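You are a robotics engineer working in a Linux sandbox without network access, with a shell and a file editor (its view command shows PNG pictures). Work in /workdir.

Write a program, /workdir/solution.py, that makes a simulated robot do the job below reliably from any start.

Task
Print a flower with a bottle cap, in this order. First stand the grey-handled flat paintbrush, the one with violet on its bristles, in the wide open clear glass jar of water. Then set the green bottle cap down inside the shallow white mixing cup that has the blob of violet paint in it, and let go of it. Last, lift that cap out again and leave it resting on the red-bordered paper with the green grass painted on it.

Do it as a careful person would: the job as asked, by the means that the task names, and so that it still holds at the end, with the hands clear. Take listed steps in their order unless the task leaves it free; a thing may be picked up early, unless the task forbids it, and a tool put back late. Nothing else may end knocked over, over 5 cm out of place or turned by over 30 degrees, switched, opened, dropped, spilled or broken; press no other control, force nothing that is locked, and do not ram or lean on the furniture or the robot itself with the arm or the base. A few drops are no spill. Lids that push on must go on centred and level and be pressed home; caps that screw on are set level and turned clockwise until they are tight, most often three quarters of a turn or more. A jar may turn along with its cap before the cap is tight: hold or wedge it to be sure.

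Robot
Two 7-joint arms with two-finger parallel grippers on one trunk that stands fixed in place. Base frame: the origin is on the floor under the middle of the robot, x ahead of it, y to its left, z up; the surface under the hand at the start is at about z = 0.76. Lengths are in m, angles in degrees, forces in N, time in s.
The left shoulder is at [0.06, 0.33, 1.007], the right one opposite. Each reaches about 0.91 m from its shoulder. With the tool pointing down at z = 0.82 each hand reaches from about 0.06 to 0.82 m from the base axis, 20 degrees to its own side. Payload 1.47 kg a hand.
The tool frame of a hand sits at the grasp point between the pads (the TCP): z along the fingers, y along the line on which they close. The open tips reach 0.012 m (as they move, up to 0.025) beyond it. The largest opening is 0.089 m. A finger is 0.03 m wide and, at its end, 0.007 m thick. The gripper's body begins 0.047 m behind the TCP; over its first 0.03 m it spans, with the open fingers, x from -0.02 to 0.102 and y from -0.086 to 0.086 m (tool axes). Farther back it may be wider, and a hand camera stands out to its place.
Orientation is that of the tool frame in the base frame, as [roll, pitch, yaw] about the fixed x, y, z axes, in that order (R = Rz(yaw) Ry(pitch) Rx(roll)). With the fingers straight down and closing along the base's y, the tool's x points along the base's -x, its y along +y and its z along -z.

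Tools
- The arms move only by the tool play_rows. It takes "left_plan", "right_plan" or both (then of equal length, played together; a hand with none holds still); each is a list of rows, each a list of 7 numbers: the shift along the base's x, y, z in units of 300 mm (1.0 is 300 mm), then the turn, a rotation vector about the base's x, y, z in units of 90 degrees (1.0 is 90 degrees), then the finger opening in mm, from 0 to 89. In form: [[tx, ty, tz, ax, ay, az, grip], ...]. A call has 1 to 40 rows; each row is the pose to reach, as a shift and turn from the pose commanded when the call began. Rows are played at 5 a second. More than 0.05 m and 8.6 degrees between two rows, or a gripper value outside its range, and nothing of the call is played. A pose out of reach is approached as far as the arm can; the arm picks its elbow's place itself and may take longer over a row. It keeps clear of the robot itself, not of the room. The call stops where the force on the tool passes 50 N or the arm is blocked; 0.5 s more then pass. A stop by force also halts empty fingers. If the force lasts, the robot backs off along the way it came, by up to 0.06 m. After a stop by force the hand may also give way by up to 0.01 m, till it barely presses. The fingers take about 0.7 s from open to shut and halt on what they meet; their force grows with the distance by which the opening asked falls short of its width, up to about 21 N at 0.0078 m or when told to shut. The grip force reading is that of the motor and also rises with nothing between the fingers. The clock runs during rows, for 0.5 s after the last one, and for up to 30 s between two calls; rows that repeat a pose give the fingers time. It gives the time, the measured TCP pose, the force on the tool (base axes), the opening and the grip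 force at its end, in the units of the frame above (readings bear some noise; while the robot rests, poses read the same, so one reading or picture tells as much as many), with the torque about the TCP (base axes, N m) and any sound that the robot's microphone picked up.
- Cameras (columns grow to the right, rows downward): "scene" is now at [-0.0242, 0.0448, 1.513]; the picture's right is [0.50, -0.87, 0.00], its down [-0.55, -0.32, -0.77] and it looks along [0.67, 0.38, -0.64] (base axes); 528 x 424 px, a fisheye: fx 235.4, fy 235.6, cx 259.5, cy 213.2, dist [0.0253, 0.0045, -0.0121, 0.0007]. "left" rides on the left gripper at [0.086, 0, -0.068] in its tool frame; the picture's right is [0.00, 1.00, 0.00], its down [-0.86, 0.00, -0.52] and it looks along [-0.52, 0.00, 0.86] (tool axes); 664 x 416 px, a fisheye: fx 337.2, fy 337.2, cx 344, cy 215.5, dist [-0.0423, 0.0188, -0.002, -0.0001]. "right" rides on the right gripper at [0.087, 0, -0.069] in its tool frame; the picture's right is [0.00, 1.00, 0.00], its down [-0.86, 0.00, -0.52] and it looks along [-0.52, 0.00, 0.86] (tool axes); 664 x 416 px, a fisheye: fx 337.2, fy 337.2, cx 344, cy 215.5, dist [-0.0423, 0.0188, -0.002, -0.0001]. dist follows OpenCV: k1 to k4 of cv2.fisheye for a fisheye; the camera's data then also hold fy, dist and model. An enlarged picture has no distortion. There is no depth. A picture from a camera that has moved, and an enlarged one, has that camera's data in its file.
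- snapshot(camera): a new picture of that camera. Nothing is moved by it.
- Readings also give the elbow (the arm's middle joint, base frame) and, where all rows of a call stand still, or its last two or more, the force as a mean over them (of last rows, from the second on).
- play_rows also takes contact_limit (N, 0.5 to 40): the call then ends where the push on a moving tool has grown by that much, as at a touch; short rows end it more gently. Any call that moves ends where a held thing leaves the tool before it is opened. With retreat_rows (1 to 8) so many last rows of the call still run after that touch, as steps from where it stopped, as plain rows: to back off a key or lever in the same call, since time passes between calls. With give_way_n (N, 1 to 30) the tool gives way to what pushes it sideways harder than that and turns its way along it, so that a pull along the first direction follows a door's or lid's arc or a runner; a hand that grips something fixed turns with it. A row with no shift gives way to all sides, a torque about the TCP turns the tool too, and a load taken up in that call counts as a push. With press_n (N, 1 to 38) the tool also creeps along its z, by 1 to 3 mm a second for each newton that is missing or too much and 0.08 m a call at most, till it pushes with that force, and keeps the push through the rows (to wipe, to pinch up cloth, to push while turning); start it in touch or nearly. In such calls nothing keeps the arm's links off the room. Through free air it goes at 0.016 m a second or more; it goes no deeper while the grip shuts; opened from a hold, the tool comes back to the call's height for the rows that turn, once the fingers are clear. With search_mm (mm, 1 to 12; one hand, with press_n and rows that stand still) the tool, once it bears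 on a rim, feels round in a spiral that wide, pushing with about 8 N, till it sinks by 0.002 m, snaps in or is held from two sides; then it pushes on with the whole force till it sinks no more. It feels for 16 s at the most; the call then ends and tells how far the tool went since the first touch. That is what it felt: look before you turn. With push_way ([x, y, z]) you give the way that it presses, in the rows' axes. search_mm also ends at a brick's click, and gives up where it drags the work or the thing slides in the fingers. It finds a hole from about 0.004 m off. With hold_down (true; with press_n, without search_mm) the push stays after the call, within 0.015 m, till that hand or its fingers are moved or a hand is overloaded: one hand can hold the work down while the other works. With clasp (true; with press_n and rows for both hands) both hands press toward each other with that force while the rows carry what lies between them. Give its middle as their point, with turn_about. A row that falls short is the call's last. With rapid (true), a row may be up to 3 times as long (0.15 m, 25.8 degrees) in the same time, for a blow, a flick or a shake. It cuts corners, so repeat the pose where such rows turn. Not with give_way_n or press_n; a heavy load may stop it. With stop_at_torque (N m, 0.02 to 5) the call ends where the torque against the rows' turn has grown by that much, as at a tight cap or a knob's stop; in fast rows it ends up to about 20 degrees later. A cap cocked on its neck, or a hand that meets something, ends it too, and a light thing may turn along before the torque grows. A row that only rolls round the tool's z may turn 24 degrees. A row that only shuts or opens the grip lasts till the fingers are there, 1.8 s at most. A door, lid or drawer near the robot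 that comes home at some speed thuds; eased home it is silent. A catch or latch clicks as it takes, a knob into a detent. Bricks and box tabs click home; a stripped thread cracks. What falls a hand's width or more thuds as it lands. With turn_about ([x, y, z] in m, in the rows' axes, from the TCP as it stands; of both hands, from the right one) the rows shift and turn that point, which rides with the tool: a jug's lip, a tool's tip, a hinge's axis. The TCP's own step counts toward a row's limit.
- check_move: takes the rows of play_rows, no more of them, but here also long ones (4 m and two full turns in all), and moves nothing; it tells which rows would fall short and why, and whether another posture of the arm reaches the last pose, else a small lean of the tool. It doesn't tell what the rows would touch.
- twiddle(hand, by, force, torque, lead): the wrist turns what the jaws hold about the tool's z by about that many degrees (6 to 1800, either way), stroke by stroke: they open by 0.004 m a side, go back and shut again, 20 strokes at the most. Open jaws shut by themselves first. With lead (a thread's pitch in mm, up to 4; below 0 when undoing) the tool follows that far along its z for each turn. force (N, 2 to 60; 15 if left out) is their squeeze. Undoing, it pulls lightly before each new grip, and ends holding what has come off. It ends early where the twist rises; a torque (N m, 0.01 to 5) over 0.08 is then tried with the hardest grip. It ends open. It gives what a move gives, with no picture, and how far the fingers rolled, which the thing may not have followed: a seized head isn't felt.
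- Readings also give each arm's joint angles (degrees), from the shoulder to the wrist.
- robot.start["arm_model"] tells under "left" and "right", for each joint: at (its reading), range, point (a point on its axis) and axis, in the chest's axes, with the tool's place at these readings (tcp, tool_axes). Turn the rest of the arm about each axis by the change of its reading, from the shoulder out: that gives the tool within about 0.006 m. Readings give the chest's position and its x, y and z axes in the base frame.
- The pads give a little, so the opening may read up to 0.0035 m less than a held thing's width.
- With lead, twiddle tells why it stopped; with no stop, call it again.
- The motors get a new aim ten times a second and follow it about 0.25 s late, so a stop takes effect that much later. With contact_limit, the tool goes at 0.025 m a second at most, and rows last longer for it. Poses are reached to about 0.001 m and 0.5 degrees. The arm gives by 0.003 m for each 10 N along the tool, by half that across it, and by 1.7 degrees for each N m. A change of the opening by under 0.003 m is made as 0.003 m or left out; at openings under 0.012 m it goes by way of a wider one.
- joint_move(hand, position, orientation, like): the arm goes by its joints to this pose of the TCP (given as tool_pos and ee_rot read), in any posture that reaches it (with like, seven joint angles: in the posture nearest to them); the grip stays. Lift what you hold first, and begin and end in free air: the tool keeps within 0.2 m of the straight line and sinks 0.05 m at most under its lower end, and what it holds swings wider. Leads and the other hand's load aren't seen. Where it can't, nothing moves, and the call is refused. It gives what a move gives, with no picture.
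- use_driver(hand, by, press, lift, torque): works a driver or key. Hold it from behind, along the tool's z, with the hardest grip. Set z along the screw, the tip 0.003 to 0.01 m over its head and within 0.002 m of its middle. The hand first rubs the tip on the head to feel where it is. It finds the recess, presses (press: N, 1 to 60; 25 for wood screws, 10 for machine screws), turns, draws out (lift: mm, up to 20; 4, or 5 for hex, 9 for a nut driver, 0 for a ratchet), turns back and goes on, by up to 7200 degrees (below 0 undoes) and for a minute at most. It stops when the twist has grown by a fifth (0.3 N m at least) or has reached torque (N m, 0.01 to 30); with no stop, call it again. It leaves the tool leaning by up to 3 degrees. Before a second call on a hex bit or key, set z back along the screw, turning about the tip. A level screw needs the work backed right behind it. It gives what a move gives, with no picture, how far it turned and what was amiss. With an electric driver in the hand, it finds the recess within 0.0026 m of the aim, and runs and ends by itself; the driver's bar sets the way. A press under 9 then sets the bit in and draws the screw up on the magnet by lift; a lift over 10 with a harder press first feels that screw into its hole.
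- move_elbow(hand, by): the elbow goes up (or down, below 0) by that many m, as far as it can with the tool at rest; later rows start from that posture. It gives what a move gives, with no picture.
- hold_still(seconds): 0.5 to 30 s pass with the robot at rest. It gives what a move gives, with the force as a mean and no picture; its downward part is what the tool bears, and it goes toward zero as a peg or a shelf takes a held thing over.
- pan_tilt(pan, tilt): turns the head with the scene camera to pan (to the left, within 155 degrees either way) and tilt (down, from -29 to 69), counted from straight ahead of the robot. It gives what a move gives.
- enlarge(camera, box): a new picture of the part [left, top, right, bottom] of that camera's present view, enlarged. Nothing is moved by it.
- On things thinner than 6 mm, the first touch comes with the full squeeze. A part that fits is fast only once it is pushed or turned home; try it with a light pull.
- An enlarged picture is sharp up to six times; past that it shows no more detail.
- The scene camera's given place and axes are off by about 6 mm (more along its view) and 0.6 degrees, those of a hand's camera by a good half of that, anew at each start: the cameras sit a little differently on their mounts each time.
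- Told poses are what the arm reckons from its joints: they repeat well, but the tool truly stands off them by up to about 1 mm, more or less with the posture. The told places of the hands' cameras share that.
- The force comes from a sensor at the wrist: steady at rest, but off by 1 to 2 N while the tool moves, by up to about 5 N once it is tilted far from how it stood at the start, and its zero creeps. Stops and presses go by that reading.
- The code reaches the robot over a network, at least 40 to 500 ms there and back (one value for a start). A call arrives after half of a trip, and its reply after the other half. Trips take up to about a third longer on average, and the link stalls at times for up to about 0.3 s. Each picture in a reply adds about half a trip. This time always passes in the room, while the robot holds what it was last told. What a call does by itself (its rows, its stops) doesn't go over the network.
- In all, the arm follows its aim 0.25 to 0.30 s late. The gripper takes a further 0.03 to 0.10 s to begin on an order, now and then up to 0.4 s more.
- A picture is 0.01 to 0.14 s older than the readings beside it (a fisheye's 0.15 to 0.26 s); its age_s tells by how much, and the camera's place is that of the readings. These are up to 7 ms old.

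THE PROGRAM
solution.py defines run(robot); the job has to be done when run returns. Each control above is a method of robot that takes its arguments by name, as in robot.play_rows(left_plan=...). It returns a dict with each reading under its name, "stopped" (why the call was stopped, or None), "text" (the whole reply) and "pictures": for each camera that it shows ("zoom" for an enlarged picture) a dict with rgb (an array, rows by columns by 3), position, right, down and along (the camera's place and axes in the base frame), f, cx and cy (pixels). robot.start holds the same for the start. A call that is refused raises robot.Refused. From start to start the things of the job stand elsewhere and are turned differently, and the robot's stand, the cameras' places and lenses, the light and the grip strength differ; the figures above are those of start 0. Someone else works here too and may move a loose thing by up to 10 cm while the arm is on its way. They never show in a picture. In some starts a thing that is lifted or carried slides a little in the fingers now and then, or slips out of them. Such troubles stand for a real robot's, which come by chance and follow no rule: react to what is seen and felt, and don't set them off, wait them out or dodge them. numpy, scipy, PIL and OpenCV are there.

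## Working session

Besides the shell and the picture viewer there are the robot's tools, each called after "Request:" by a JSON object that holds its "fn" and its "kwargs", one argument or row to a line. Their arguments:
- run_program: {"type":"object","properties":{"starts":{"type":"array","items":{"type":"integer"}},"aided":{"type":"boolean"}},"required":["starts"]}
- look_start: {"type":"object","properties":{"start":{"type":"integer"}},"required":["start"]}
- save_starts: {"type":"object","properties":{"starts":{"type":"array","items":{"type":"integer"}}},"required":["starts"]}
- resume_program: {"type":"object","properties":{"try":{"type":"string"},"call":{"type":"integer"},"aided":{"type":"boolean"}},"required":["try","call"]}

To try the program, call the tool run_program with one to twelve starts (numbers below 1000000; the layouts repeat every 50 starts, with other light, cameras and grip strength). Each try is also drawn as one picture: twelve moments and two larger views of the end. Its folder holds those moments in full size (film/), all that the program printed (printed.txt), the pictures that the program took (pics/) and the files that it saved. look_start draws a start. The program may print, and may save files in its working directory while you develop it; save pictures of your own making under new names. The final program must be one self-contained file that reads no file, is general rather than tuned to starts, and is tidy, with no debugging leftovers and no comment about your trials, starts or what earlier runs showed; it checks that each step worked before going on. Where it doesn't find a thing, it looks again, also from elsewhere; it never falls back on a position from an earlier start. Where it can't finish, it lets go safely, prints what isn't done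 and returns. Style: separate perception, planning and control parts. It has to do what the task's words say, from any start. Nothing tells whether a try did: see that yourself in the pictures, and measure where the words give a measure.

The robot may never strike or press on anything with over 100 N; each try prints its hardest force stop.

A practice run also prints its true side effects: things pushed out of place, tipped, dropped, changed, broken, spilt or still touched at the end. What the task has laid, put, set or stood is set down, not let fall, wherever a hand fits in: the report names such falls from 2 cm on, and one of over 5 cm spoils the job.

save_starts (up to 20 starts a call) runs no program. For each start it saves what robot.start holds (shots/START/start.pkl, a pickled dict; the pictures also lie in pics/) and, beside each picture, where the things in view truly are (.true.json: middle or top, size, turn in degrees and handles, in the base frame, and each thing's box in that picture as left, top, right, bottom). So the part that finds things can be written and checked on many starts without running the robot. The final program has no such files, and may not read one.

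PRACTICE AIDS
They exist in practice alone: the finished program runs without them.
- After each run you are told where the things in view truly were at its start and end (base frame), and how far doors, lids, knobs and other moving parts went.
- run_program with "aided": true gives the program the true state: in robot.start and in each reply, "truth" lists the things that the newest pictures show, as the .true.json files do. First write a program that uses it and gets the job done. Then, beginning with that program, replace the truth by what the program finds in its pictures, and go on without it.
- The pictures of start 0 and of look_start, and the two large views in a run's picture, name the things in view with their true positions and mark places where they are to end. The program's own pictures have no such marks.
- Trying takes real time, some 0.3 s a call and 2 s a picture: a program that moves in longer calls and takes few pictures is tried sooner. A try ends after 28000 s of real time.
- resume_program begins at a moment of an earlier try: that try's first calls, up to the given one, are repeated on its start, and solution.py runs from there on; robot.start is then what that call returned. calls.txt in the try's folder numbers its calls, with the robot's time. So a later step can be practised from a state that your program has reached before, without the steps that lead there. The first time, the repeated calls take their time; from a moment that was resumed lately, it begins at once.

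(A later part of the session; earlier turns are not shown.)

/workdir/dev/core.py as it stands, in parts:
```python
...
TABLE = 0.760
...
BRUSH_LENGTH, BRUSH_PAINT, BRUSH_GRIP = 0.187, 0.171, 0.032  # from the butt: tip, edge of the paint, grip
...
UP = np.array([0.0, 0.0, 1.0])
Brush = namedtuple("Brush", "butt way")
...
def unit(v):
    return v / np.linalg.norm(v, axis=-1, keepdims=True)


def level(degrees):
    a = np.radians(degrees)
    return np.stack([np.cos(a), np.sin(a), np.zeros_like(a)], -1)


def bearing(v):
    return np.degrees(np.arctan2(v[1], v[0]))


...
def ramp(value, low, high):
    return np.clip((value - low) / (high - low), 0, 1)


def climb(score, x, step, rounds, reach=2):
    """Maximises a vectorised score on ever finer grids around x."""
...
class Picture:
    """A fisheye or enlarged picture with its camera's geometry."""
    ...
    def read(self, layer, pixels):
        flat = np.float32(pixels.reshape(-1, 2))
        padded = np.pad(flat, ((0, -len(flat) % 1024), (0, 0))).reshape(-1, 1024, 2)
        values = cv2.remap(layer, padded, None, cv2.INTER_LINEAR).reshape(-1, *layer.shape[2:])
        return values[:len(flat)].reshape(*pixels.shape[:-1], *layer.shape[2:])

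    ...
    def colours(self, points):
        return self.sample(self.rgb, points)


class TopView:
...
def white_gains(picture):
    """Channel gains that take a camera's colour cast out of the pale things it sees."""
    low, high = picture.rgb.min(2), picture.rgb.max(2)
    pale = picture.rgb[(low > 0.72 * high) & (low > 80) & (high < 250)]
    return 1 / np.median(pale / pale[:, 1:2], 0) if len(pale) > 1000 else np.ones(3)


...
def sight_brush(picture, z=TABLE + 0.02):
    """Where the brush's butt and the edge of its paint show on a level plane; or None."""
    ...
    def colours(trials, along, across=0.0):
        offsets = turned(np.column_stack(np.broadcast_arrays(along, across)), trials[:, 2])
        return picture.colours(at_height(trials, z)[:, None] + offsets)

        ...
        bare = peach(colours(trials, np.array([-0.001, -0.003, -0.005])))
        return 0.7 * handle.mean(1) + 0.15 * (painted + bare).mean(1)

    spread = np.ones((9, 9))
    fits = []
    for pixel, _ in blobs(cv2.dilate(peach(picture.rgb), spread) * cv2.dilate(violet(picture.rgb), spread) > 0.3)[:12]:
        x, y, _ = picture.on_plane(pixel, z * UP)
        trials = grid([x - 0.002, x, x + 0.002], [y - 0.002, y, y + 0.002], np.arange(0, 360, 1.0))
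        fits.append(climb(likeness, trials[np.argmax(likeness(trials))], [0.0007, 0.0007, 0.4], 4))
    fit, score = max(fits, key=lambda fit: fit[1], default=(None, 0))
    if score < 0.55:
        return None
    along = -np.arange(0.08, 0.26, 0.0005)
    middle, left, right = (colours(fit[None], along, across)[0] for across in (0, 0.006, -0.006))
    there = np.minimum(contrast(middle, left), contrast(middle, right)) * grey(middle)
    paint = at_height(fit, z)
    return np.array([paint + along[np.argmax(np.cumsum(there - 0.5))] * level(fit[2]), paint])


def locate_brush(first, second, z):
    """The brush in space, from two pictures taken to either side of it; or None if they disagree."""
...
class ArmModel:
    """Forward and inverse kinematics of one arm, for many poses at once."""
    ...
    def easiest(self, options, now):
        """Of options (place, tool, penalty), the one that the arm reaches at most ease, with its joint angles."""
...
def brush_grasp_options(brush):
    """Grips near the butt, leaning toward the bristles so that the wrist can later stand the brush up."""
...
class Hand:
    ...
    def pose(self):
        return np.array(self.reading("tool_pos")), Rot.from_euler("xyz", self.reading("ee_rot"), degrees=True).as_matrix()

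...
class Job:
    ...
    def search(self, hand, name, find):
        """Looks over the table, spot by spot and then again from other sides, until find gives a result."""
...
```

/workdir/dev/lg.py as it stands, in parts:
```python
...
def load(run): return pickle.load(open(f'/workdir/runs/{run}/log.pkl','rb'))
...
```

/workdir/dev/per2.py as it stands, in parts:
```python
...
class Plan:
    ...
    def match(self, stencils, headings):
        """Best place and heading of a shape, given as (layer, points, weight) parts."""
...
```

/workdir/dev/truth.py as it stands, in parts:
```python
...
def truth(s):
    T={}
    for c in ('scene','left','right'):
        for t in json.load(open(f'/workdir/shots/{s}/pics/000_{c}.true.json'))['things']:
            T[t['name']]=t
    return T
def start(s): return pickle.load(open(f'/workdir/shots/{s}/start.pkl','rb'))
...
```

View /workdir/start0/pics/000_scene.png

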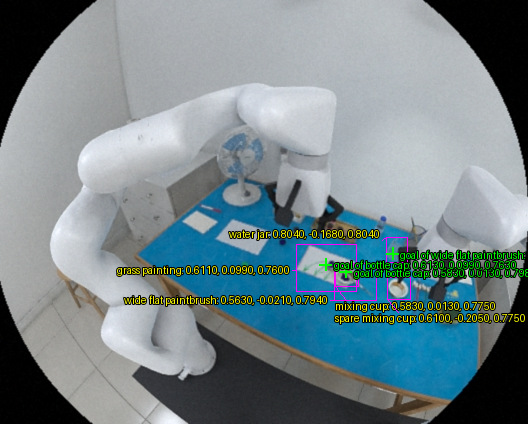

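View /workdir/runs/012_start61/film.png

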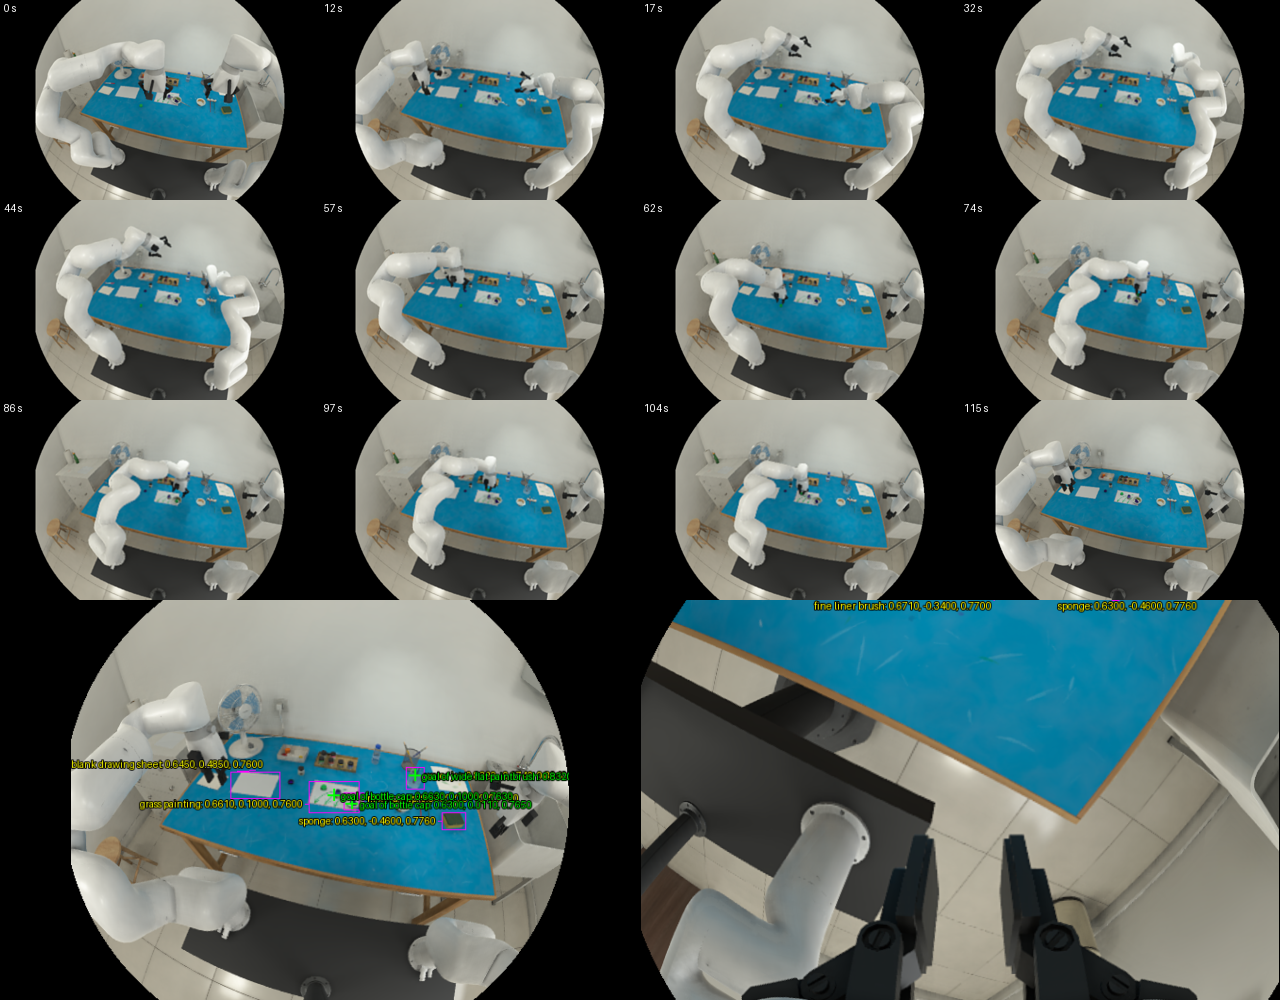

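```bash
cd /workdir && ls runs/012_start61/pics runs/012_start61/film; cat runs/012_start61/calls.txt | head -30; cat dev/truth.py; ls shots | head -40; python3 -c "
import json,glob
f=glob.glob('shots/0/**/*.true.json',recursive=True)
print(f)
for g in f:
    for t in json.load(open(g)) if isinstance(json.load(open(g)),list) else json.load(open(g))['things']: print(t)
" | cut -c1-220 | head -70
```

```text
runs/012_start61/film:
00_0s.png
01_12s.png
02_17s.png
03_32s.png
04_44s.png
05_57s.png
06_62s.png
07_74s.png
08_86s.png
09_97s.png
10_104s.png
11_115s.png

runs/012_start61/pics:
000_left.json
000_left.png
000_right.json
000_right.png
000_scene.json
000_scene.png
003_zoom.json
003_zoom.png
006_zoom.json
006_zoom.png
008_zoom.json
008_zoom.png
013_zoom.json
013_zoom.png
014_right.json
014_right.png
017_right.json
017_right.png
027_zoom.json
027_zoom.png
031_zoom.json
031_zoom.png
038_zoom.json
038_zoom.png
040_zoom.json
040_zoom.png
042_left.json
042_left.png
046_left.json
046_left.png
047_left.json
047_left.png
049_left.json
049_left.png
058_left.json
058_left.png
062_left.json
062_left.png
066_left.json
066_left.png
068_left.json
068_left.png
069_left.json
069_left.png
072_left.json
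072_left.png
079_left.json
079_left.png
082_left.json
082_left.png
084_left.json
084_left.png
091_left.json
091_left.png
1 2.3 s joint_move
2 4.6 s joint_move
3 4.8 s enlarge
4 6.7 s joint_move
5 6.8 s enlarge
6 9.0 s joint_move
7 9.1 s enlarge
8 11.0 s joint_move
9 12.1 s play_rows
10 14.9 s joint_move
11 15.1 s enlarge
12 15.3 s snapshot
13 17.2 s play_rows
14 17.4 s snapshot
15 19.2 s play_rows
16 21.8 s play_rows
17 23.3 s play_rows
18 25.2 s play_rows
19 27.5 s play_rows
20 31.9 s play_rows
21 32.0 s enlarge
22 33.3 s play_rows
23 36.9 s play_rows
24 37.1 s enlarge
25 43.9 s play_rows
26 45.4 s play_rows
27 47.6 s play_rows
28 50.0 s joint_move
29 50.1 s enlarge
30 52.2 s joint_move
import json,glob,pickle
def truth(s):
    T={}
    for c in ('scene','left','right'):
        for t in json.load(open(f'/workdir/shots/{s}/pics/000_{c}.true.json'))['things']:
            T[t['name']]=t
    return T
def start(s): return pickle.load(open(f'/workdir/shots/{s}/start.pkl','rb'))
if __name__=='__main__':
    for s in range(30):
        T=truth(s); d=start(s)
        print('--',s,d['left_tool_pos'],d['right_tool_pos'],d['head pan, tilt'])
        for n,t in sorted(T.items()):
            print('   ',n,t['centre'],t.get('size',t.get('own_corners')),t.get('yaw'),t.get('tilt'),t.get('foot_top_z'))
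0
1
10
11
12
13
14
15
16
17
18
19
2
20
21
22
23
24
25
26
27
28
29
3
4
5
6
7
8
9
['shots/0/pics/000_scene.true.json', 'shots/0/pics/000_right.true.json', 'shots/0/pics/000_left.true.json']
{'name': 'wide flat paintbrush', 'centre': [0.563, -0.021, 0.794], 'size': [0.187, 0.009, 0.008], 'yaw': 66.0, 'tilt': 1, 'foot_top_z': [0.788, 0.8], 'box': [334, 263, 376, 300]}
{'name': 'water jar', 'centre': [0.804, -0.168, 0.804], 'size': [0.068, 0.068, 0.088], 'yaw': 31.0, 'tilt': 0, 'foot_top_z': [0.76, 0.848], 'box': [386, 237, 407, 262]}
{'name': 'bottle cap', 'centre': [0.449, 0.388, 0.766], 'size': [0.028, 0.028, 0.013], 'yaw': -7.0, 'tilt': 0, 'foot_top_z': [0.76, 0.773]}
{'name': 'mixing cup', 'centre': [0.583, 0.013, 0.775], 'size': [0.085, 0.085, 0.03], 'yaw': -90.0, 'tilt': 0, 'foot_top_z': [0.76, 0.791], 'box': [335, 265, 358, 286]}
{'name': 'grass painting', 'centre': [0.611, 0.099, 0.76], 'corners': [[0.688, -0.005, 0.76], [0.687, 0.205, 0.76], [0.537, 0.203, 0.76], [0.54, -0.008, 0.76]], 'top_z': 0.76, 'own_corners': [[0.537, 0.203, 0.76], [0.54,
{'name': 'spare mixing cup', 'centre': [0.61, -0.205, 0.775], 'size': [0.085, 0.085, 0.03], 'yaw': -50.0, 'tilt': 0, 'foot_top_z': [0.76, 0.79], 'box': [387, 277, 410, 299]}
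{'name': 'wide flat paintbrush', 'centre': [0.563, -0.021, 0.794], 'size': [0.187, 0.009, 0.008], 'yaw': 66.0, 'tilt': 1, 'foot_top_z': [0.788, 0.8], 'box': [369, 225, 475, 269]}
{'name': 'water jar', 'centre': [0.804, -0.168, 0.804], 'size': [0.068, 0.068, 0.088], 'yaw': 31.0, 'tilt': 0, 'foot_top_z': [0.76, 0.848], 'box': [311, 325, 348, 380]}
{'name': 'bottle cap', 'centre': [0.449, 0.388, 0.766], 'size': [0.028, 0.028, 0.013], 'yaw': -7.0, 'tilt': 0, 'foot_top_z': [0.76, 0.773], 'box': [623, 171, 638, 189]}
{'name': 'mixing cup', 'centre': [0.583, 0.013, 0.775], 'size': [0.085, 0.085, 0.03], 'yaw': -90.0, 'tilt': 0, 'foot_top_z': [0.76, 0.791], 'box': [417, 228, 472, 278]}
{'name': 'grass painting', 'centre': [0.611, 0.099, 0.76], 'corners': [[0.688, -0.005, 0.76], [0.687, 0.205, 0.76], [0.537, 0.203, 0.76], [0.54, -0.008, 0.76]], 'top_z': 0.76, 'own_corners': [[0.537, 0.203, 0.76], [0.54,
{'name': 'spare mixing cup', 'centre': [0.61, -0.205, 0.775], 'size': [0.085, 0.085, 0.03], 'yaw': -50.0, 'tilt': 0, 'foot_top_z': [0.76, 0.79], 'box': [275, 244, 331, 292]}
{'name': 'wide flat paintbrush', 'centre': [0.563, -0.021, 0.794], 'size': [0.187, 0.009, 0.008], 'yaw': 66.0, 'tilt': 1, 'foot_top_z': [0.788, 0.8], 'box': [184, 210, 288, 250]}
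{'name': 'water jar', 'centre': [0.804, -0.168, 0.804], 'size': [0.068, 0.068, 0.088], 'yaw': 31.0, 'tilt': 0, 'foot_top_z': [0.76, 0.848], 'box': [172, 296, 202, 341]}
{'name': 'bottle cap', 'centre': [0.449, 0.388, 0.766], 'size': [0.028, 0.028, 0.013], 'yaw': -7.0, 'tilt': 0, 'foot_top_z': [0.76, 0.773], 'box': [475, 151, 493, 170]}
{'name': 'mixing cup', 'centre': [0.583, 0.013, 0.775], 'size': [0.085, 0.085, 0.03], 'yaw': -90.0, 'tilt': 0, 'foot_top_z': [0.76, 0.791], 'box': [231, 214, 282, 258]}
{'name': 'grass painting', 'centre': [0.611, 0.099, 0.76], 'corners': [[0.688, -0.005, 0.76], [0.687, 0.205, 0.76], [0.537, 0.203, 0.76], [0.54, -0.008, 0.76]], 'top_z': 0.76, 'own_corners': [[0.537, 0.203, 0.76], [0.54,
{'name': 'spare mixing cup', 'centre': [0.61, -0.205, 0.775], 'size': [0.085, 0.085, 0.03], 'yaw': -50.0, 'tilt': 0, 'foot_top_z': [0.76, 0.79], 'box': [136, 226, 173, 265]}
```

```bash
cd /workdir/dev && cat > cmp0.py <<'E'
import sys,re,glob,ast,numpy as np
from truth import truth
for d in sorted(sum([glob.glob(f'/workdir/runs/{a}*') for a in sys.argv[1:]],[])):
    s=int(d.split('start')[1])%50
    if s>=30: continue
    T=truth(s); L=open(d+'/log.txt').read().split('\n')
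    def vals(n): return [np.array(ast.literal_eval(re.search(r'(\[.*\])',l).group(1))) for l in L if '> '+n+' [' in l]
    o=[]
    for n,k in (('find_jar','water jar'),('find_cap','bottle cap'),('find_cup','mixing cup')):
        v=vals(n)
        if k in T and v: o.append((n[5:],[int(1000*np.linalg.norm(x[:2]-T[k]['centre'][:2])) for x in v[:3]]))
    b=vals('locate_brush')
    if b: o.append(('brush',int(1000*np.linalg.norm((b[0][0]+b[0][1]*0.0935)[:2]-T['wide flat paintbrush']['centre'][:2]))))
    print(d[-12:],o)
E
python3 cmp0.py 011 012; python3 - <<'E'
import sys; sys.path.insert(0,'/workdir/dev')
from truth import *
d=start(0); print(d['arm_model']['right']['range']); print(d['arm_model']['left']['range'])
for n,t in sorted(truth(0).items()): print(n,t['centre'],t.get('size'))
E
```

```text
/011_start50 [('jar', [0, 1, 6]), ('cap', [4, 2, 2]), ('cup', [5, 2, 2]), ('brush', 3)]
/011_start72 [('jar', [0, 1, 2]), ('cap', [2, 0, 0]), ('cup', [4, 1, 1]), ('brush', 1)]
/012_start58 [('jar', [1, 0, 2]), ('cap', [3, 0, 0]), ('cup', [0, 0, 1]), ('brush', 2)]
/012_start60 [('jar', [2, 0, 7]), ('cap', [3, 1, 1]), ('cup', [5, 2, 2]), ('brush', 1)]
/012_start61 [('jar', [1, 2, 12]), ('cap', [3, 1, 1]), ('cup', [6, 2, 2]), ('brush', 1)]
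/012_start62 [('jar', [2, 1, 8]), ('cap', [1, 1, 1]), ('cup', [4, 2, 2]), ('brush', 2)]
/012_start63 [('jar', [1, 1, 2]), ('cap', [2, 1, 1]), ('cup', [2, 1, 1]), ('brush', 0)]
/012_start65 [('jar', [2, 0, 0]), ('cap', [1, 0, 0]), ('cup', [3, 1, 1]), ('brush', 2)]
/012_start67 [('jar', [2, 3, 4]), ('cap', [3, 1, 1]), ('cup', [1, 1, 2]), ('brush', 2)]
/012_start68 [('jar', [3, 2, 2]), ('cap', [2, 1, 0]), ('cup', [3, 0, 1]), ('brush', 3)]
/012_start69 [('jar', [0, 0, 3]), ('cap', [2, 0, 0]), ('cup', [4, 2, 2]), ('brush', 2)]
/012_start70 [('jar', [2, 1, 2]), ('cap', [2, 2, 2]), ('cup', [2, 2, 2]), ('brush', 2)]
/012_start71 [('jar', [2, 1, 1]), ('cap', [3, 0, 0]), ('cup', [0, 0, 1]), ('brush', 1)]
/012_start74 [('jar', [2, 1, 3]), ('cap', [2, 0, 0]), ('cup', [3, 1, 2]), ('brush', 2)]
[[-175.0, 175.0], [-116.0, 118.0], [-175.0, 175.0], [-3.0, 181.0], [-175.0, 175.0], [-95.0, 178.0], [-175.0, 175.0]]
[[-175.0, 175.0], [-116.0, 118.0], [-175.0, 175.0], [-3.0, 181.0], [-175.0, 175.0], [-95.0, 178.0], [-175.0, 175.0]]
bottle cap [0.449, 0.388, 0.766] [0.028, 0.028, 0.013]
grass painting [0.611, 0.099, 0.76] None
mixing cup [0.583, 0.013, 0.775] [0.085, 0.085, 0.03]
spare mixing cup [0.61, -0.205, 0.775] [0.085, 0.085, 0.03]
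water jar [0.804, -0.168, 0.804] [0.068, 0.068, 0.088]
wide flat paintbrush [0.563, -0.021, 0.794] [0.187, 0.009, 0.008]
```

```bash
cd /workdir/dev && cat > reach.py <<'E'
import numpy as np, sys
from truth import *
import core
from core import *
d=start(0); M=ArmModel(d,'right'); now=np.array([20,10,0,100,0,60,0.])
for (x,y) in [(0.45,-0.05),(0.6,-0.05),(0.6,-0.25),(0.72,-0.15),(0.8,-0.3),(0.55,0.1)]:
    row=''
    for h in range(0,360,15):
        way=level(float(h)); b=Brush(np.array([x,y,TABLE+0.004])-way*0.09,way)
        c=M.easiest(brush_grasp_options(b),now)
        row+=' --' if c is None else ' %2d'%round(np.degrees(np.arccos(-c[1][2,2])))
    print((x,y),row)
E
python3 reach.py
```

```text
(0.45, -0.05)  45 25 25 45 45 45 45 45 45 45 45 45 45 35 25 35 35 45 45 45 45 45 45 45
(0.6, -0.05)  45 25 25 25 45 45 45 45 45 35 25 -- -- -- -- -- -- -- 25 45 45 45 45 45
(0.6, -0.25)  25 25 25 45 45 45 45 45 45 35 25 25 25 -- 25 25 35 45 45 45 45 45 45 45
(0.72, -0.15)  25 25 25 45 45 45 45 35 -- -- -- -- -- -- -- -- -- -- -- 35 45 45 45 45
(0.8, -0.3)  35 35 45 45 45 45 -- -- -- -- -- -- -- -- -- -- -- -- -- 25 45 45 45 35
(0.55, 0.1)  45 45 25 25 25 45 45 45 45 45 25 -- -- -- -- -- -- -- -- -- 25 45 45 45
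```

```bash
cd /workdir/dev && cat ../runs/012_start61/pics/014_right.json; echo; cat ../runs/012_start61/pics/013_zoom.json; echo; python3 -c "
import cv2;print(cv2.imread('../runs/012_start61/pics/013_zoom.png').shape)"; cat mont.py
cat > rp.py <<'E'
"""replay helpers: pictures of a run by log call number"""
import json,glob,re,ast,cv2,numpy as np,os
from scipy.spatial.transform import Rotation as Rot
import core
def data(f):
    j=json.load(open(f[:-4]+'.json')); j['rgb']=cv2.imread(f)[...,::-1].copy(); return j
class Run:
    def __init__(s,d):
        s.d=d; s.L=open(d+'/log.txt').read().split('\n'); s.start=int(d.split('start')[1])
        files=[f for f in sorted(glob.glob(d+'/pics/*.png')) if not os.path.basename(f).startswith('000')]
        s.cal={}
        for side in ('left','right'):
            D=data(f'{d}/pics/000_{side}.png'); p=core.Picture(D)
            tool=np.diag([1.,1,1]); 
            A=np.array([[0,1,0],[-0.8572,0,-0.515],[-0.515,0,0.8572]])
            tool=Rot.from_euler('xyz',[180,0,180],degrees=True).as_matrix()
            s.A=getattr(s,'A',{}); s.A[side]=p.axes@tool
            cam=np.array([0.086,0,-0.068]) if side=='left' else np.array([0.087,0,-0.069])
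            s.cal[side]=(p,tool,core.white_gains(p))
        s.shift={}
        for l in s.L:
            if l.startswith('shift'): _,side,v=l.split(' ',2); s.shift[side]=np.array(ast.literal_eval(v))
        s.pics=[]; k=0; pose={}
        for i,l in enumerate(s.L):
            m=re.match(r'(\d+) \S+ (?:play_|joint) ([lr]) (\[.*?\]) (\[.*?\])',l)
            if m: pose[m.group(2)]=(np.array(ast.literal_eval(m.group(3))),Rot.from_euler('xyz',ast.literal_eval(m.group(4)),degrees=True).as_matrix())
            m=re.match(r'(\d+) (snapshot|enlarge) (\w+)',l)
            if m:
                after=[]
                for x in s.L[i+1:]:
                    if x[:1].isdigit(): break
                    after.append(x.strip())
                s.pics.append(dict(n=int(m.group(1)),side=m.group(3),file=files[k],pose=pose.get(m.group(3)[0]),after=after)); k+=1
    def picture(s,p):
        sh=s.shift.get(p['side'],np.zeros(3))
        return core.Picture(data(p['file']),p['pose'][1]@sh,s.cal[p['side']][2])
    def find(s,key): return [i for i,p in enumerate(s.pics) if any(key in a for a in p['after'])]
def runs(*names): return [Run(d) for d in sorted(sum([glob.glob(f'/workdir/runs/{a}*') for a in names],[]))]
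E
cat > tb.py <<'E'
from rp import *; from truth import truth; import core,sys
E=[]
for r in runs(*sys.argv[1:]):
    if r.start%50>=30: continue
    i=r.find('locate_brush')[0]; a,b=r.picture(r.pics[i-1]),r.picture(r.pics[i])
    B=core.locate_brush(a,b,0.78); T=truth(r.start%50)['wide flat paintbrush']
    if B is None: print(r.start,None); continue
    g=B.butt+0.032*B.way; E.append([g[2]-0.794,B.way[2]])
    print(r.start,np.round([g[2]-0.794,B.way[2],core.bearing(B.way)-T['yaw']],3))
print(np.mean(E,0),np.std(E,0))
E
python3 tb.py 011 012
```

```text
{"position": [0.6478, -0.1261, 1.0665], "right": [0.9174, -0.3978, 0.0018], "down": [-0.3858, -0.8909, -0.2397], "along": [0.0968, 0.2192, -0.9709], "f": 337.2, "cx": 344.0, "cy": 215.5, "fy": 337.2, "dist": [-0.0423, 0.0188, -0.002, -0.0001], "model": "fisheye", "age_s": 0.234}
{"position": [0.7069, 0.2309, 1.2544], "right": [0.1511, -0.5964, 0.7883], "down": [-0.9885, -0.092, 0.1199], "along": [0.0011, -0.7974, -0.6035], "f": 990.1, "cx": 302.9, "cy": 557.9, "age_s": 0.241}
(664, 664, 3)
import cv2,sys,numpy as np
def mont(files,out,cols=2,w=664,label=True):
    ims=[]
    for f in files:
        im=cv2.imread(f) if isinstance(f,str) else f
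        im=cv2.resize(im,(w,int(im.shape[0]*w/im.shape[1])),interpolation=cv2.INTER_AREA if im.shape[1]>w else cv2.INTER_CUBIC)
        if label and isinstance(f,str): cv2.putText(im,f[-32:],(4,14),0,0.45,(0,0,255),1)
        ims.append(im)
    rows=[]
    for i in range(0,len(ims),cols):
        r=ims[i:i+cols]; H=max(x.shape[0] for x in r)
        r=[np.pad(x,((0,H-x.shape[0]),(0,0),(0,0))) for x in r]
        r+= [np.zeros_like(r[0])]*(cols-len(r))
        rows.append(np.hstack(r))
    cv2.imwrite(out,np.vstack(rows))
if __name__=='__main__':
    mont(sys.argv[4:],sys.argv[1],int(sys.argv[2]),int(sys.argv[3]))
50 [-0.006  0.03  -0.831]
72 [ 0.019 -0.07  -0.092]
58 [ 0.007 -0.052  0.176]
60 [ 0.01  -0.013 -0.522]
61 [ 0.001  0.004 -0.487]
62 [ 0.005 -0.056 -0.126]
63 [ 0.007 -0.001 -0.1  ]
65 [-0.003 -0.007 -1.106]
67 [-0.003 -0.006 -0.097]
68 [-0.006  0.053 -1.078]
69 [ 0.006 -0.012 -0.276]
70 [0.008 0.018 0.04 ]
71 [ 0.003  0.017 -0.362]
74 [ 0.     0.016 -0.723]
[ 0.00354793 -0.00566708] [0.00666935 0.03303537]
```

```bash
cd /workdir/dev && cat > tb2.py <<'E'
from rp import *; from truth import truth; import core,sys
from core import *
def mk(soft,gap,wid):
  def sight(picture, z=TABLE+0.02):
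    s=SB(picture,z)
    if s is None: return None
    butt,paint=s
    back=np.arange(0.010,0.160,0.002); width=np.interp(BRUSH_PAINT-back,[0,0.03,0.06],wid)
    L=np.linalg.norm(paint-butt); way=unit(paint-butt); side=np.cross(UP,way); k=L/BRUSH_PAINT
    def score(t):
        off=t[:,:1]+(t[:,1:2]-t[:,:1])*back/BRUSH_PAINT
        tot=0
        for sg in (-1,1):
            c=[picture.colours(paint-k*back[:,None]*way+(off+sg*(width+g))[...,None]*side) for g in (-gap,gap)]
            d=np.abs(c[0]-c[1]).max(-1); tot=tot+(d/(d+soft)).mean(1)
        return tot
    t,_=climb(score,np.zeros(2),[0.0006]*2,5,3)
    return np.array([butt+t[1]*side,paint+t[0]*side])
  return sight
SB=core.sight_brush
R=[]
for r in runs('011','012'):
    i=r.find('locate_brush')[0]; R.append((r,r.picture(r.pics[i-1]),r.picture(r.pics[i])))
for soft,gap,wid in [(20,0.0008,[0.0013,0.0028,0.0038]),(60,0.0008,[0.0013,0.0028,0.0038]),(20,0.0005,[0.0015,0.003,0.0042]),(60,0.0008,[0.0015,0.003,0.0042]),(60,0.0012,[0.0015,0.003,0.0042]),(60,0.0008,[0.002,0.0035,0.0045])]:
    core.sight_brush=mk(soft,gap,wid); E=[]
    for r,a,b in R:
        B=core.locate_brush(a,b,0.78); g=B.butt+0.032*B.way; E.append([g[2]-0.794,B.way[2]])
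    print(soft,gap,wid,np.mean(E,0).round(4),np.std(E,0).round(4))
print(np.round(E,3).T)
E
python3 tb2.py
```

```text
20 0.0008 [0.0013, 0.0028, 0.0038] [ 0.003  -0.0036] [0.0054 0.0121]
60 0.0008 [0.0013, 0.0028, 0.0038] [ 0.0026 -0.0048] [0.0053 0.0132]
20 0.0005 [0.0015, 0.003, 0.0042] [ 0.0025 -0.0068] [0.004 0.01 ]
60 0.0008 [0.0015, 0.003, 0.0042] [ 0.0021 -0.0032] [0.0042 0.0117]
60 0.0012 [0.0015, 0.003, 0.0042] [ 0.0029 -0.0129] [0.0048 0.0108]
60 0.0008 [0.002, 0.0035, 0.0045] [ 0.0026 -0.0147] [0.0041 0.011 ]
[[-0.004  0.009  0.003  0.008  0.002  0.     0.006 -0.003 -0.002 -0.001
   0.005  0.008  0.004  0.002]
 [-0.021  0.    -0.013 -0.018 -0.027 -0.007 -0.001 -0.033 -0.021 -0.019
  -0.008  0.007 -0.021 -0.024]]
```

```bash
cd /workdir/dev && cp core.py core_v1.py && cat > tb3.py <<'E'
from rp import *; from truth import truth; import core,sys,inspect
from core import *
R=[]
for r in runs('011','012'):
    i=r.find('locate_brush')[0]; R.append((r,r.picture(r.pics[i-1]),r.picture(r.pics[i]),r.picture(r.pics[r.find('sight_brush')[0]])))
src=inspect.getsource(core.sight_brush)
for name,c in [('ramp',lambda d:ramp(d,6,30)),('exp14',lambda d:1-np.exp(-np.maximum(d-5,0)/14)),('hyp',lambda d:1.25*np.maximum(d-5,0)/(d+12))]:
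  for wid,gap,rounds in [('[0.0013, 0.0028, 0.0038]','0.0008',4),('[0.0015, 0.003, 0.0042]','0.0008',6),('[0.0015, 0.003, 0.0042]','0.0006',6)]:
    core.contrast=lambda a,b,c=c:c(np.abs(a-b).max(-1)); core.SC=[]
    exec(src.replace('[0.0013, 0.0028, 0.0038]',wid).replace('0.0008',gap).replace('0.4], 4)',f'0.4], {rounds})').replace('    if score < 0.55','    SC.append(sorted([f[1] for f in fits]+[0])[::-1][:2])\n    if score < 0.5'),core.__dict__)
    E=[]
    for r,a,b,z in R:
        B=core.locate_brush(a,b,0.78); core.sight_brush(z)
        if B is None: print('none',r.start); continue
        g=B.butt+0.032*B.way; E.append([g[2]-0.794,B.way[2]])
    S=np.array(core.SC); print(name,wid,gap,np.mean(E,0).round(4),np.std(E,0).round(4),'min best',S[:,0].min().round(2),'max second',np.sort(S[:,1])[-3:].round(2))
E
python3 tb3.py
```

```text
ramp [0.0013, 0.0028, 0.0038] 0.0008 [ 0.0035 -0.0057] [0.0067 0.033 ] min best 0.64 max second [0.   0.   0.68]
ramp [0.0015, 0.003, 0.0042] 0.0008 [ 0.0042 -0.0178] [0.0045 0.0257] min best 0.65 max second [0.   0.   0.63]
ramp [0.0015, 0.003, 0.0042] 0.0006 [ 0.0042 -0.0233] [0.0038 0.0198] min best 0.57 max second [0.   0.   0.55]
exp14 [0.0013, 0.0028, 0.0038] 0.0008 [ 0.0035 -0.0047] [0.0052 0.0197] min best 0.63 max second [0.   0.   0.63]
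exp14 [0.0015, 0.003, 0.0042] 0.0008 [ 0.0034 -0.0073] [0.0051 0.0191] min best 0.64 max second [0.  0.  0.6]
exp14 [0.0015, 0.003, 0.0042] 0.0006 [ 0.0033 -0.0116] [0.0046 0.0178] min best 0.58 max second [0.   0.   0.54]
hyp [0.0013, 0.0028, 0.0038] 0.0008 [ 0.0037 -0.0077] [0.0051 0.025 ] min best 0.6 max second [0.   0.   0.58]
hyp [0.0015, 0.003, 0.0042] 0.0008 [ 0.0027 -0.0018] [0.005  0.0208] min best 0.61 max second [0.   0.   0.55]
hyp [0.0015, 0.003, 0.0042] 0.0006 [ 0.0029 -0.0063] [0.0048 0.0185] min best 0.54 max second [0.   0.   0.49]
```

```bash
cd /workdir && for p in "runs/012_start61 shots/11" "runs/012_start62 shots/12" "runs/011_start50 shots/0"; do for d in $p; do python3 -c "
import json;print('$d',[json.load(open('$d/pics/000_%s.json'%c))['position'] for c in ('left','right','scene')])"; done; done; cd dev; python3 - <<'E'
from truth import *
import numpy as np
for s in range(30):
    T=truth(s)
    g=lambda n: np.array(T[n]['centre'][:2]) if n in T else None
    print(s,g('water jar'),g('bottle cap'),g('mixing cup'),None if g('water jar') is None else round(float(np.linalg.norm(g('water jar')-g('mixing cup'))),3))
E
```

```text
runs/012_start61 [[0.2823, 0.1293, 1.1465], [0.2687, -0.1643, 1.2269], [-0.0221, 0.019, 1.4996]]
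shots/11 [[0.253, 0.1961, 1.2118], [0.2707, -0.1592, 1.183], [-0.0401, 0.008, 1.4782]]
runs/012_start62 [[0.2969, 0.0811, 1.1695], [0.312, -0.2355, 1.1648], [-0.0128, -0.0357, 1.5312]]
shots/12 [[0.2855, 0.1216, 1.1624], [0.2449, -0.2083, 1.2001], [-0.0213, -0.023, 1.5025]]
runs/011_start50 [[0.33, 0.2021, 1.1479], [0.29, -0.1059, 1.1851], [-0.01, 0.0271, 1.5304]]
shots/0 [[0.2703, 0.165, 1.2353], [0.278, -0.1431, 1.1809], [-0.0242, 0.0448, 1.513]]
0 [ 0.804 -0.168] [0.449 0.388] [0.583 0.013] 0.286
1 [ 0.757 -0.345] [0.391 0.46 ] [0.533 0.013] 0.422
2 [ 0.758 -0.116] [0.564 0.176] [ 0.581 -0.037] 0.194
3 [ 0.737 -0.085] [0.731 0.353] [0.583 0.013] 0.183
4 [ 0.801 -0.203] [0.491 0.154] [ 0.583 -0.087] 0.247
5 [ 0.772 -0.29 ] [0.331 0.269] [ 0.533 -0.087] 0.314
6 [ 0.757 -0.285] [0.438 0.517] [0.533 0.013] 0.373
7 [ 0.814 -0.345] [0.479 0.101] [0.583 0.013] 0.426
8 [ 0.804 -0.154] [0.429 0.117] [0.583 0.013] 0.277
9 [ 0.842 -0.313] [0.481 0.063] [ 0.633 -0.037] 0.346
10 [ 0.807 -0.375] [0.436 0.156] [ 0.583 -0.037] 0.405
11 [ 0.832 -0.274] [0.512 0.296] [0.633 0.013] 0.349
12 [ 0.779 -0.312] [0.462 0.213] [ 0.633 -0.087] 0.268
13 [ 0.859 -0.198] [0.513 0.089] [ 0.633 -0.037] 0.277
14 [ 0.712 -0.091] [0.467 0.058] [ 0.532 -0.037] 0.188
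15 [ 0.776 -0.28 ] [0.412 0.158] [ 0.583 -0.037] 0.31
16 [ 0.792 -0.445] [0.391 0.153] [ 0.583 -0.087] 0.415
17 [ 0.777 -0.213] [0.375 0.303] [ 0.583 -0.087] 0.231
18 [ 0.78  -0.143] [0.368 0.371] [ 0.583 -0.037] 0.224
19 [ 0.714 -0.142] [0.33  0.231] [ 0.583 -0.037] 0.168
20 [ 0.749 -0.211] [0.444 0.08 ] [ 0.583 -0.087] 0.207
21 [ 0.746 -0.041] [0.354 0.27 ] [0.533 0.013] 0.22
22 [ 0.938 -0.252] [0.71  0.353] [ 0.533 -0.087] 0.437
23 [ 0.942 -0.229] [0.514 0.142] [ 0.533 -0.087] 0.433
24 [ 0.778 -0.068] [0.281 0.352] [0.533 0.013] 0.258
25 [ 0.796 -0.166] [0.45  0.089] [ 0.583 -0.087] 0.227
26 [ 0.866 -0.151] [0.452 0.269] [ 0.633 -0.087] 0.242
27 [ 0.867 -0.374] [0.514 0.05 ] [ 0.633 -0.037] 0.41
28 [ 0.761 -0.132] [0.698 0.355] [ 0.533 -0.037] 0.247
29 [ 0.82 -0.27] [0.716 0.131] [ 0.583 -0.087] 0.299
```

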